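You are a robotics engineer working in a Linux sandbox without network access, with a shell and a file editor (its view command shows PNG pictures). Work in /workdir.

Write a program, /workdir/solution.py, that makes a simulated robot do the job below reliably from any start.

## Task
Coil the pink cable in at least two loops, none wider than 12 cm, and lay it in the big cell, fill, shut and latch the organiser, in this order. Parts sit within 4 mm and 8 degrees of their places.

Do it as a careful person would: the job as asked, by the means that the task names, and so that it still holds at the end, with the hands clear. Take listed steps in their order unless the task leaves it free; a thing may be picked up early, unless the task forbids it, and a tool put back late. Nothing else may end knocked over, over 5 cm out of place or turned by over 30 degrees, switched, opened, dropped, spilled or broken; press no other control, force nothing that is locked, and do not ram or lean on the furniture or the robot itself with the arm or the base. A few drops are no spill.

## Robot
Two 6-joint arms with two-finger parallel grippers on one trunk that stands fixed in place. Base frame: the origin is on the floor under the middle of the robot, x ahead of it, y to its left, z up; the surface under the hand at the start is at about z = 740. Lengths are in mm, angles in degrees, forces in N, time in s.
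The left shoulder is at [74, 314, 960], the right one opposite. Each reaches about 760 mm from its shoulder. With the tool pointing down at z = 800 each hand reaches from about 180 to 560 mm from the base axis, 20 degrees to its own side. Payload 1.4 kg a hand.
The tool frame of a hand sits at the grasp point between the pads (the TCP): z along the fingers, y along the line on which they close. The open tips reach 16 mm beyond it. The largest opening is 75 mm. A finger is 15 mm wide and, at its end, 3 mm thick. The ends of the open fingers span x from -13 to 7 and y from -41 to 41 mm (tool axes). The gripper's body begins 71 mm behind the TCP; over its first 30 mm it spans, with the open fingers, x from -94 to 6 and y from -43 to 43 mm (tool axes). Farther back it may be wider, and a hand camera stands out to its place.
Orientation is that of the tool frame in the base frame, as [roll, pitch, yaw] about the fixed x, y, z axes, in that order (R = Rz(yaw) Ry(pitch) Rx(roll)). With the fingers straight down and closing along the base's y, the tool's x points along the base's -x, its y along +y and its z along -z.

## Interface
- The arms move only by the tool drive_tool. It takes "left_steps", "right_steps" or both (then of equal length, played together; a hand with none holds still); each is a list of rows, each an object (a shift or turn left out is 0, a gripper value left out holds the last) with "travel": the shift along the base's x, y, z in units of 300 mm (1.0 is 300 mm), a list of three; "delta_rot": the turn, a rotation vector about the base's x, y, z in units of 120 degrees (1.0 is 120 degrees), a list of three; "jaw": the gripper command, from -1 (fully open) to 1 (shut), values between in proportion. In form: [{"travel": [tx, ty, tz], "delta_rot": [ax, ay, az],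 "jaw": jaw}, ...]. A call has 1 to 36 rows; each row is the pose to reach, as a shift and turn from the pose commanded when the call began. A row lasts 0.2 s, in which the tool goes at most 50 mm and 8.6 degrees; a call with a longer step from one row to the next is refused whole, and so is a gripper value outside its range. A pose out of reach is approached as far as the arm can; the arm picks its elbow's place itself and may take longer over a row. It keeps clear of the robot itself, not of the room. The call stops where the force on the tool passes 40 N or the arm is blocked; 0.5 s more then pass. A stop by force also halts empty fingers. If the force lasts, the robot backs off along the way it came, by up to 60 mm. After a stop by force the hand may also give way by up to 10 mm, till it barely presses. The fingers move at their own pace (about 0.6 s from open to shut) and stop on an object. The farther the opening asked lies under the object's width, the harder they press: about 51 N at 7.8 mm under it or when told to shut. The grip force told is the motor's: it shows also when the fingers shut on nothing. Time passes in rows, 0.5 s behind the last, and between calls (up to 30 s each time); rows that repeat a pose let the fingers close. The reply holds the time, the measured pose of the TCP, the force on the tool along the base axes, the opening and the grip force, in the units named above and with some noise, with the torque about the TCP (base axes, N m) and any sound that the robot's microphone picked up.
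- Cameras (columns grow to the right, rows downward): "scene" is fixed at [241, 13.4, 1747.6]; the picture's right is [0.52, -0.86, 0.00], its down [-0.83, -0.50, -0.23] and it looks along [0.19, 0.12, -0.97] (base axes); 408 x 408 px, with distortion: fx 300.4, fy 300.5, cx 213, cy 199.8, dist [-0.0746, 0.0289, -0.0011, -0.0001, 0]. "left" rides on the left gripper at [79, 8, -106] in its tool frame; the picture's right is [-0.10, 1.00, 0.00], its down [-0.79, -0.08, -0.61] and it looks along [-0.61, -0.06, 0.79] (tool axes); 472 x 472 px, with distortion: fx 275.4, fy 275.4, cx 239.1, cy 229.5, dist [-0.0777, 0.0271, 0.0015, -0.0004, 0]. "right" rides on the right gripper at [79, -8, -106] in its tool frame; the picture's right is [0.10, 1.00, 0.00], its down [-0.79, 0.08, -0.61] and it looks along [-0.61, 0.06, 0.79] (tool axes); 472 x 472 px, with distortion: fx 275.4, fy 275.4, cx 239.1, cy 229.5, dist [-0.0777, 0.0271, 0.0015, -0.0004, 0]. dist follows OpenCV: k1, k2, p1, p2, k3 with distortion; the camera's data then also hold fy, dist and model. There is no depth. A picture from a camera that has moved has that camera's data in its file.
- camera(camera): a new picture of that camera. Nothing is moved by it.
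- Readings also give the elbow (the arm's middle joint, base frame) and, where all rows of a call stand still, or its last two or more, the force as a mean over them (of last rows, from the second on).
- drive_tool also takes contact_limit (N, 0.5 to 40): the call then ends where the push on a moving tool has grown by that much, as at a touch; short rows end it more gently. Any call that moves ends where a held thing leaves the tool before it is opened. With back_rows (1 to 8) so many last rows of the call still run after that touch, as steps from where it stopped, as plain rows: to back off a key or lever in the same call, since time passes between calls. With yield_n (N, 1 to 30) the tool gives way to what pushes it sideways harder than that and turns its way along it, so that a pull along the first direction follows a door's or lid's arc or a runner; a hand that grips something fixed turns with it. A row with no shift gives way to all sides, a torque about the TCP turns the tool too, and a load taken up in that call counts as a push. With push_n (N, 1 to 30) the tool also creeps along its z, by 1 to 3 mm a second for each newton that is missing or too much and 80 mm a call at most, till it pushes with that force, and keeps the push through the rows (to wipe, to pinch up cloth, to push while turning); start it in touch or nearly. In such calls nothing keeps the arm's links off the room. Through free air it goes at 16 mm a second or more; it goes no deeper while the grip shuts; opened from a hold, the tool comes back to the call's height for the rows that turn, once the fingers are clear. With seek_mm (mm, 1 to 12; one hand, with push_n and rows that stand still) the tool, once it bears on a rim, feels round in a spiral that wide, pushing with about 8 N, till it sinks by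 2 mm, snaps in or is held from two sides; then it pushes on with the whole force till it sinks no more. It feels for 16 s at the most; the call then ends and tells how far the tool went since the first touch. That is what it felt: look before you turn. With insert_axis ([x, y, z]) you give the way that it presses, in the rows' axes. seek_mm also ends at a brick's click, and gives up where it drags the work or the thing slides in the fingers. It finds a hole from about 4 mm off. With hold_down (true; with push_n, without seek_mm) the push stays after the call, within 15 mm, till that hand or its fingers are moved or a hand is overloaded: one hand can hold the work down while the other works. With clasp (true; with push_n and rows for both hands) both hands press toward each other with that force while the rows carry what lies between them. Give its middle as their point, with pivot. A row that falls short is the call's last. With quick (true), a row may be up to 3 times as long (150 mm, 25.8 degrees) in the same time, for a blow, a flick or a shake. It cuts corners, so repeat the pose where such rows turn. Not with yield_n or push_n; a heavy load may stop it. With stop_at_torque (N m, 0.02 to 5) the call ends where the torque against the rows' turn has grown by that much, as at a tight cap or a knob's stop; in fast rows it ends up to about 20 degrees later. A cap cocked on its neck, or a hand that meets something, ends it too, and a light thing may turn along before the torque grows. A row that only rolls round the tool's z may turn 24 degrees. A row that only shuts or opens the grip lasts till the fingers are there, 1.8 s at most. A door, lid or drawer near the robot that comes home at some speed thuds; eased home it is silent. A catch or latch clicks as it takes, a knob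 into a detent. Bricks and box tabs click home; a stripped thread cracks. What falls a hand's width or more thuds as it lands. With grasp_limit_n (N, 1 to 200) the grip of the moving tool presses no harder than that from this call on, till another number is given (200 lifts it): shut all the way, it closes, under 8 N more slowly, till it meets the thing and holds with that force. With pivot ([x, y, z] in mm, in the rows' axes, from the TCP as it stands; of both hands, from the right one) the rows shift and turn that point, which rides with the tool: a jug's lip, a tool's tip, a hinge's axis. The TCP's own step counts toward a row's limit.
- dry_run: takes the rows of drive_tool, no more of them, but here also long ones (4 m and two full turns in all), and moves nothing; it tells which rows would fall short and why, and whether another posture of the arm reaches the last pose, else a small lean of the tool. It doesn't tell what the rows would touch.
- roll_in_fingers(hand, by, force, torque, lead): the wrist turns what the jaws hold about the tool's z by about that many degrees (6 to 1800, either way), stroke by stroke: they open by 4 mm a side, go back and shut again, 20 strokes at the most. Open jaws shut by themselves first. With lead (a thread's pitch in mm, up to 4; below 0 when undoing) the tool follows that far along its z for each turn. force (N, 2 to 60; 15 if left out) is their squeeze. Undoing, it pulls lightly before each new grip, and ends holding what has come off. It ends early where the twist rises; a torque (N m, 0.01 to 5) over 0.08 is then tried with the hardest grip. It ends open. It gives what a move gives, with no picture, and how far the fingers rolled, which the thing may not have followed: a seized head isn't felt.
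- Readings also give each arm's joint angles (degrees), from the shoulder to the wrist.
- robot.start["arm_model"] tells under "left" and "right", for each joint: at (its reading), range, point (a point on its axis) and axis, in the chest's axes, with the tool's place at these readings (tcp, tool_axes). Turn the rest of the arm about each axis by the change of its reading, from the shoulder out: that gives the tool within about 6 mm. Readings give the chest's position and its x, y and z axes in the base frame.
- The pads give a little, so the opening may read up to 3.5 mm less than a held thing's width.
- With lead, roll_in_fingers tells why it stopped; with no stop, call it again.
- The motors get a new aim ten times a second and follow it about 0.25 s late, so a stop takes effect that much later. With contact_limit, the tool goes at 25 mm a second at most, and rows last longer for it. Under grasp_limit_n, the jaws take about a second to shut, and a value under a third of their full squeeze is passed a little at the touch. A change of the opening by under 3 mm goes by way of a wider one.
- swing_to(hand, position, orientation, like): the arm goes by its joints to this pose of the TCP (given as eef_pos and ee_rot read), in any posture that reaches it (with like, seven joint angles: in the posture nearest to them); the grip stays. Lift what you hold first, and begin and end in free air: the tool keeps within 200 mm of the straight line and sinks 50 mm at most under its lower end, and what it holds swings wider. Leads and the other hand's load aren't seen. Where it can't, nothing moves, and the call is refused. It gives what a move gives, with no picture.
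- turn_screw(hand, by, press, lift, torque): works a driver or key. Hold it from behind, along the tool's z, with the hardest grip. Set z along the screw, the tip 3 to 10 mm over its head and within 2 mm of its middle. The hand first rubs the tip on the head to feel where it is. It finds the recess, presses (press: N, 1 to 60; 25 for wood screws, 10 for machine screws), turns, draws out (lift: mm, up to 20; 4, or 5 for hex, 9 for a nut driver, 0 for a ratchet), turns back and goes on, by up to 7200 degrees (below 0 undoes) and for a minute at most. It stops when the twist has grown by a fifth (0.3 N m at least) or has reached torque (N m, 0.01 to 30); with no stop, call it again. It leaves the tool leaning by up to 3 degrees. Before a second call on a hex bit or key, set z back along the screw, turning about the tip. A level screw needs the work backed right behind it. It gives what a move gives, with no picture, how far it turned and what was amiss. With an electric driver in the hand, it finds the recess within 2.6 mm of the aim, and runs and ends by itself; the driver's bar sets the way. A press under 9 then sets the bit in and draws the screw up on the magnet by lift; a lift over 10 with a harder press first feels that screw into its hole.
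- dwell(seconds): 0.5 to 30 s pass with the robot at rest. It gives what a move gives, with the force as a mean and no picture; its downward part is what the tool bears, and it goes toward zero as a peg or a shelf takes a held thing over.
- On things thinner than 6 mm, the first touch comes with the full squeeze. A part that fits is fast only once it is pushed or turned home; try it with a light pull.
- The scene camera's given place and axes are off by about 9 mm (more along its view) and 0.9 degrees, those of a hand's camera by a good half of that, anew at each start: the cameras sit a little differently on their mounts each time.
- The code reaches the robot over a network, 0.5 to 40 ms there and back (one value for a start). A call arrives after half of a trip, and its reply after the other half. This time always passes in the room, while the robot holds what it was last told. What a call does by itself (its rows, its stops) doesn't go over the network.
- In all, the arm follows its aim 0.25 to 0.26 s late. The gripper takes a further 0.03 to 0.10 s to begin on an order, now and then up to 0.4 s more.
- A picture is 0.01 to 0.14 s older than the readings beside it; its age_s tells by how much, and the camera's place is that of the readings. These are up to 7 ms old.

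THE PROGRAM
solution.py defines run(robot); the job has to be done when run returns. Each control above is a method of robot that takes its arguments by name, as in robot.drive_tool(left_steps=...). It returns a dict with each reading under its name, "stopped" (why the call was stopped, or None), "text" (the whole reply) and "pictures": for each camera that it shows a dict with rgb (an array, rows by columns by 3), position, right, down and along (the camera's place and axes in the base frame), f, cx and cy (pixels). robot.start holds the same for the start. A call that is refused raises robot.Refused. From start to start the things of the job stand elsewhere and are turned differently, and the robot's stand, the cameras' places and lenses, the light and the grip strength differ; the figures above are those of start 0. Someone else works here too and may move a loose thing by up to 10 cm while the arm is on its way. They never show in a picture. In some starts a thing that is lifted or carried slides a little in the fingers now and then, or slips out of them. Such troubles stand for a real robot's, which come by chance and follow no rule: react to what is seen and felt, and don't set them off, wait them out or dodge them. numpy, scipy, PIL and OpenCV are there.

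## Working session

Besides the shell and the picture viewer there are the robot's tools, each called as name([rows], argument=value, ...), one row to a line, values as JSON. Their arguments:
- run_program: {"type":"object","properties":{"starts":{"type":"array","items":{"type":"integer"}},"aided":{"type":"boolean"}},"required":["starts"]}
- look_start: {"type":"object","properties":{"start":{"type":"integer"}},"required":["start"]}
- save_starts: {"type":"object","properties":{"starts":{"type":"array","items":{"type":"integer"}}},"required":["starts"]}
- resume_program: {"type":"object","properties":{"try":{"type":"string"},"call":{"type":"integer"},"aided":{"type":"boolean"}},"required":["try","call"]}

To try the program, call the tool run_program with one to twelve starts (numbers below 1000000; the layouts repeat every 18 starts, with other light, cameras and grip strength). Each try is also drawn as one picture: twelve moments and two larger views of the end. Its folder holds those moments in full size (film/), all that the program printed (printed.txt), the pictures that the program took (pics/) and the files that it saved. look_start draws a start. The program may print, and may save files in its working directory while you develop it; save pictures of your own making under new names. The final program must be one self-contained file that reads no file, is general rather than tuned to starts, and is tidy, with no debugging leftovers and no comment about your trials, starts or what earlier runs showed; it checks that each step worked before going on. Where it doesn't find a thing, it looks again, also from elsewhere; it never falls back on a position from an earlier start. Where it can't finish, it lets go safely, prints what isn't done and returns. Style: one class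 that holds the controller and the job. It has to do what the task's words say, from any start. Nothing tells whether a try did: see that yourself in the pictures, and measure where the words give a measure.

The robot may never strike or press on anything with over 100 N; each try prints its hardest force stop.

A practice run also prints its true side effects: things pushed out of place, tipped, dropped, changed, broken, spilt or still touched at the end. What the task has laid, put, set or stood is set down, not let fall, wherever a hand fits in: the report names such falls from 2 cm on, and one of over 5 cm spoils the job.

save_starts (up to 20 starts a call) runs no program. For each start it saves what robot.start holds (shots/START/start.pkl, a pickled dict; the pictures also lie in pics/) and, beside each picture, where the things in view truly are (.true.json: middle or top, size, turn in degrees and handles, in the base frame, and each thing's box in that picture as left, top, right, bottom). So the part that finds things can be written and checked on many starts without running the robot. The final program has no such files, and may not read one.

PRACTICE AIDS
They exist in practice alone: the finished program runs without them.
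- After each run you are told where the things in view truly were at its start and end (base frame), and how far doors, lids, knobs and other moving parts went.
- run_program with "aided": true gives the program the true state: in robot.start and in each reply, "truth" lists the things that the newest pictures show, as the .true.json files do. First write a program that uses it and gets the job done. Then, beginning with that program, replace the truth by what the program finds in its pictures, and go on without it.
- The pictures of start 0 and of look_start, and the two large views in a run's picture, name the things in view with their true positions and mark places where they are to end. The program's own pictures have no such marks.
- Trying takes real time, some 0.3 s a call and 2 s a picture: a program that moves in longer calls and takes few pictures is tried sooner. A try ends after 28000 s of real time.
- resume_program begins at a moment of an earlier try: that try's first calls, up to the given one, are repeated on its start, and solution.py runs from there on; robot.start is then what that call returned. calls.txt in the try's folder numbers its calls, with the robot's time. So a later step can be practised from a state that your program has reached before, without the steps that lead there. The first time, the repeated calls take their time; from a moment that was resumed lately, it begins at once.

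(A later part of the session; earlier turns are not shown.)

View /workdir/v/a.png

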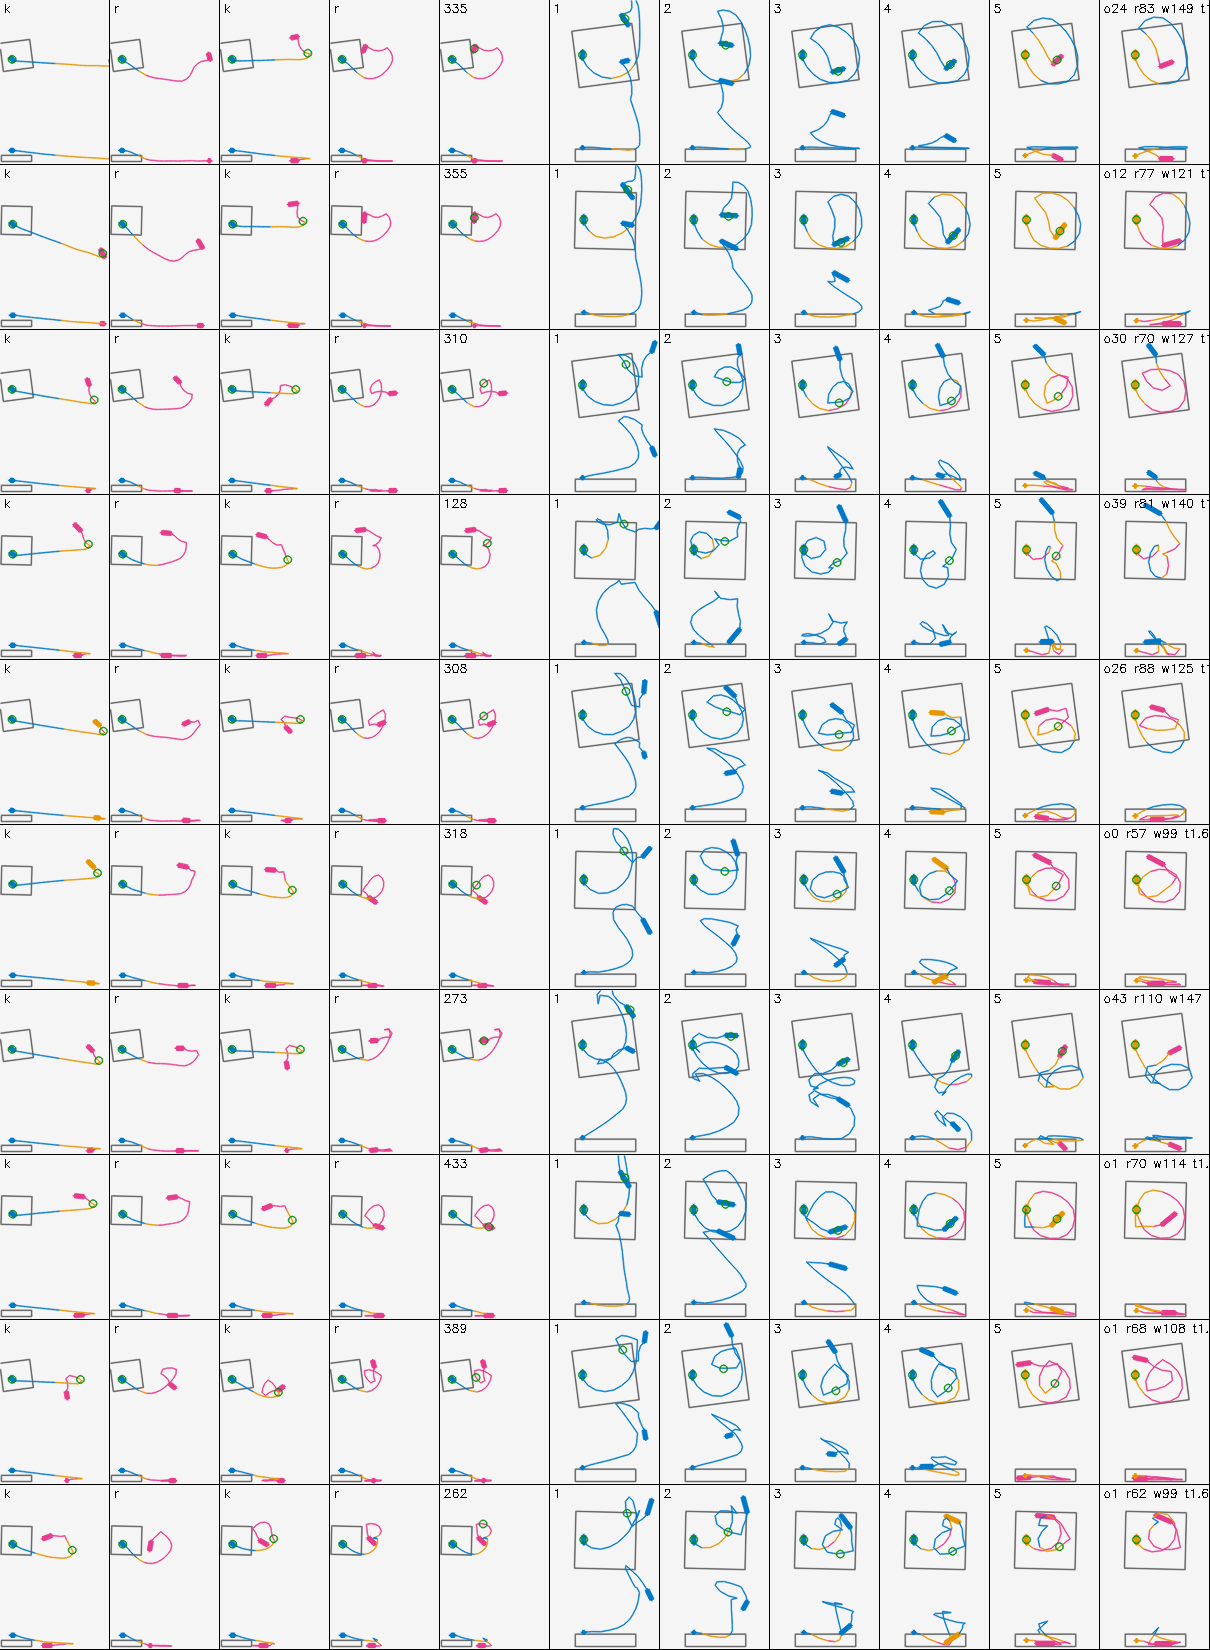

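```bash
cd /workdir && wc -l dev/job.py && cat dev/opt4.py
```

```text
1351 dev/job.py
import sys,time,pickle,os; sys.path.insert(0,'/workdir/dev')
from sim_sw import *
import opt_lobe as O
from scipy.spatial.distance import pdist
L=442; NW=6
DES={'a':((0,100),0,(130,150)),'b':((80,160),120,(160,140)),'c':((40,125),80,(160,150)),'d':((60,140),0,(160,140)),'e':((110,),0,(165,)),'f':((60,140,220),100,(160,140,130))}
def idx(s,d): return s.n+1 if d==0 else int(np.clip(round(s.n+.5-d/(s.l*1000)),1,s.n))
def prep(des,seed,log=False):
    ks,sg,th=DES[des]; s,g=O.world(seed//2*4+(seed&1)*3,L); ea=np.r_[g.normal(0,3,2),g.normal(0,1.5)]; hy=180+g.normal(0,5); A=np.r_[25*H(137),50]+ea
    s.to(.6,(0,A,hy+47,28*H(137)),(1,[70,-290,60],320,[0,0])); s.to(.3,(1,[80,-280,6],310)); s.release(1); s.run(.2); y=330
    for j,(d,t) in enumerate(zip(ks,th)):
        i=idx(s,d+(g.normal(0,5) if d else 0)); y=s.take(1,i,y); ln=(i-.5)*s.l*1000+7; u=272+g.normal(0,8); p=np.r_[A[:2]+(ln-g.uniform(22,38))*H(u),12]
        s.to(.4,(1,p+[*(-25*H(u)),0],u+t/2)); s.to(.4,(1,p,u+t+g.normal(0,8)))
        if log: s.snap('k')
        if j<len(ks)-1: s.to(.3,(1,np.r_[p[:2]-60*H(u)+20*H(u+90),4],u+t-20)); y=330
        else: q=A[:2]+.5*ln*H(283); s.to(.5,(1,[*(q+[10,-30]),50],470)); s.to(.3,(1,[*q,4],480)); y=450
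        s.release(1); s.run(.25)
        if log: s.snap('r')
    i=idx(s,sg+(g.normal(0,5) if sg else 0)); y0=s.take(1,i,y,180)
    if log: s.snap('%d'%(y0-180))
    s.up(1,50,.15); s.y0=y0; s.ea=ea; s.hy=hy; return s,g
BANK={}
def get(des,seed,log):
    if log: return prep(des,seed,True)
    k=(des,seed%48)
    if k not in BANK:
        s,g=prep(*k); BANK[k]=(s,s.d.qpos.copy(),s.m.qpos_spring.copy(),s.d.eq_active.copy(),[a.copy() for a in s.st])
    s,q,sp,eq,st=BANK[k]; s.d.qpos[:]=q; s.d.qvel[:]=0; s.d.qacc_warmstart[:]=0; s.m.qpos_spring[:]=sp; s.d.eq_active[:]=eq; s.put(0,st[0].copy()); s.put(1,st[1].copy()); mujoco.mj_forward(s.m,s.d)
    return s,np.random.default_rng(seed)
def unpack(x): return x[:4],x[4:].reshape(NW,4)
def run(x,seed,des,Y,log=False):
    s,g=get(des,seed,log); A,Wp=unpack(x); ea,hy=s.ea,s.hy; eh=np.r_[g.normal(0,4,2),g.normal(0,1.5)]; dy=g.uniform(-10,10)
    ld=H(262+g.uniform(-20,60)); lean=lambda z:g.uniform(12,30)*ld
    for j,w in enumerate(Wp):
        tg=[(1,w[:3]+eh,180+Y+dy-max(w[3],0),lean(w[2]))]
        if j==NW-1: tg.append((0,np.r_[0,A[2],A[3]]+ea,hy))
        s.to(.6 if j==0 else .4,*tg)
        if j==0: s.to(.35,(0,np.r_[0,A[0],A[1]]+ea,hy,40*H(hy-90)))
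        if log and j>0: s.snap(j)
    s.run(.05); s.release(1); s.run(.45); P=s.pts()
    if not np.isfinite(P).all(): return 100,[]
    Q=P[3:,:2]@Rz(s.box[2])[:2,:2]; out=np.maximum(np.abs(Q)-[59,63],0).max(1); z=P[3:,2]; edge=(np.abs(Q)-[52,56]).max(1)>0
    e=np.diff(P[:-1],axis=0); a=np.unwrap(np.arctan2(e[:,1],e[:,0])); turn=(a[-1]-a[0])/2/np.pi; r=np.linalg.norm(P[:-1,:2],axis=1); wd=pdist(P[:-1,:2]).max()
    b=np.unwrap(np.arctan2(P[:,1],P[:,0])); wind=(b[-1]-b[0])/2/np.pi
    c=min(7,np.sqrt(out.max())+.1*out.mean()+3*(out.max()>2))+.12*np.clip((z*edge).max()-19,0,12)+.08*np.clip(z[3:].max()-22,0,30)+min(5,5*max(0,1.3-turn)+5*max(0,1.3-wind))
    c+=.15*np.clip(r.max()-52,0,25)+.05*np.clip(wd-100,0,30)
    if log: s.snap('o%d r%d w%d t%.1f'%(out.max(),r.max(),wd,turn))
    return c,[(t,P,Hh,s.box[2]) for t,P,Hh in s.log]
def limits(x):
    A,Wp=unpack(x); p=max(0,A[0]-56)+max(0,30-A[2])
    for r,z in (A[:2],A[2:]): p+=max(0,30-(z+(65-r)*1.11-9))+max(0,9-z)
    for j,w in enumerate(Wp):
        p+=max(0,w[2]-270)*.2+max(0,-w[3])*.3+max(0,np.hypot(w[0],w[1])-140)*.2+max(0,np.interp(w[2],(50,110),(-28,-70))-w[0])*.3+max(0,w[0]-90)*.3
        if w[2]<220: p+=max(0,w[1]-(A[2 if j==NW-1 else 0]-58))*.3
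        p+=max(0,(9 if np.hypot(w[0],w[1])<42 else 42)-w[2])*.5
    p+=max(0,Wp[-1,2]-16)*.5+max(0,np.hypot(*Wp[-1,:2])-40)*.5
    return p*.3
O.run,O.limits=run,limits
def start(des):
    k=1-DES[des][1]/L
    return np.r_[48,32,42,14, 0,-38,270*k,230, 75*k,-45,220*k,110, 17,-25,175*k,60, -40*k,-30,105*k,35, -25,-35,52,10, -15,-28,10,5.]
SG=np.r_[3,3,4,3,np.tile([18,18,18,25],5),10,8,2,15.]
if __name__=='__main__':
    gens=int(sys.argv[1]); N=int(os.environ.get('N',16)); rows=[]
    with Pool(2) as pool:
        for des in sys.argv[2].split(','):
            name='r'+des; f=f'/workdir/v/{name}.pkl'; x=pickle.load(open(f,'rb')) if os.path.exists(f) else start(des[0])
            if gens: x=O.cma(x,SG*float(os.environ.get('S',1)),des[0],500,gens,pool,ns=3,name=name)
            R=pool.starmap(run,[(x,k,des[0],500,True) for k in range(N)]); print(des,'mean %.2f'%np.mean([r[0] for r in R]),*[r[1][-1][0] for r in R],sep=' | '); print(np.round(x[:4]),np.round(x[4:]).reshape(-1,4).tolist(),flush=True)
            ims=[draw([l[:3] for l in r[1]],box=np.array([0,0,r[1][0][3]]),c=(0,0),span=260,size=110,cols=14)[:,-660:] if 0 else np.hstack([draw([l[:3] for l in r[1][:-6]][-5:],box=np.array([0,0,r[1][0][3]]),c=(0,-170),span=480,size=110,cols=5),draw([l[:3] for l in r[1][-6:]],box=np.array([0,0,r[1][0][3]]),span=240,size=110,cols=6)]) for r in R[:int(os.environ.get('R',6))]]
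            cv2.imwrite(f'/workdir/v/{name}.png',np.vstack(ims)); rows+=ims
    cv2.imwrite('/workdir/v/a.png',np.vstack(rows))
```

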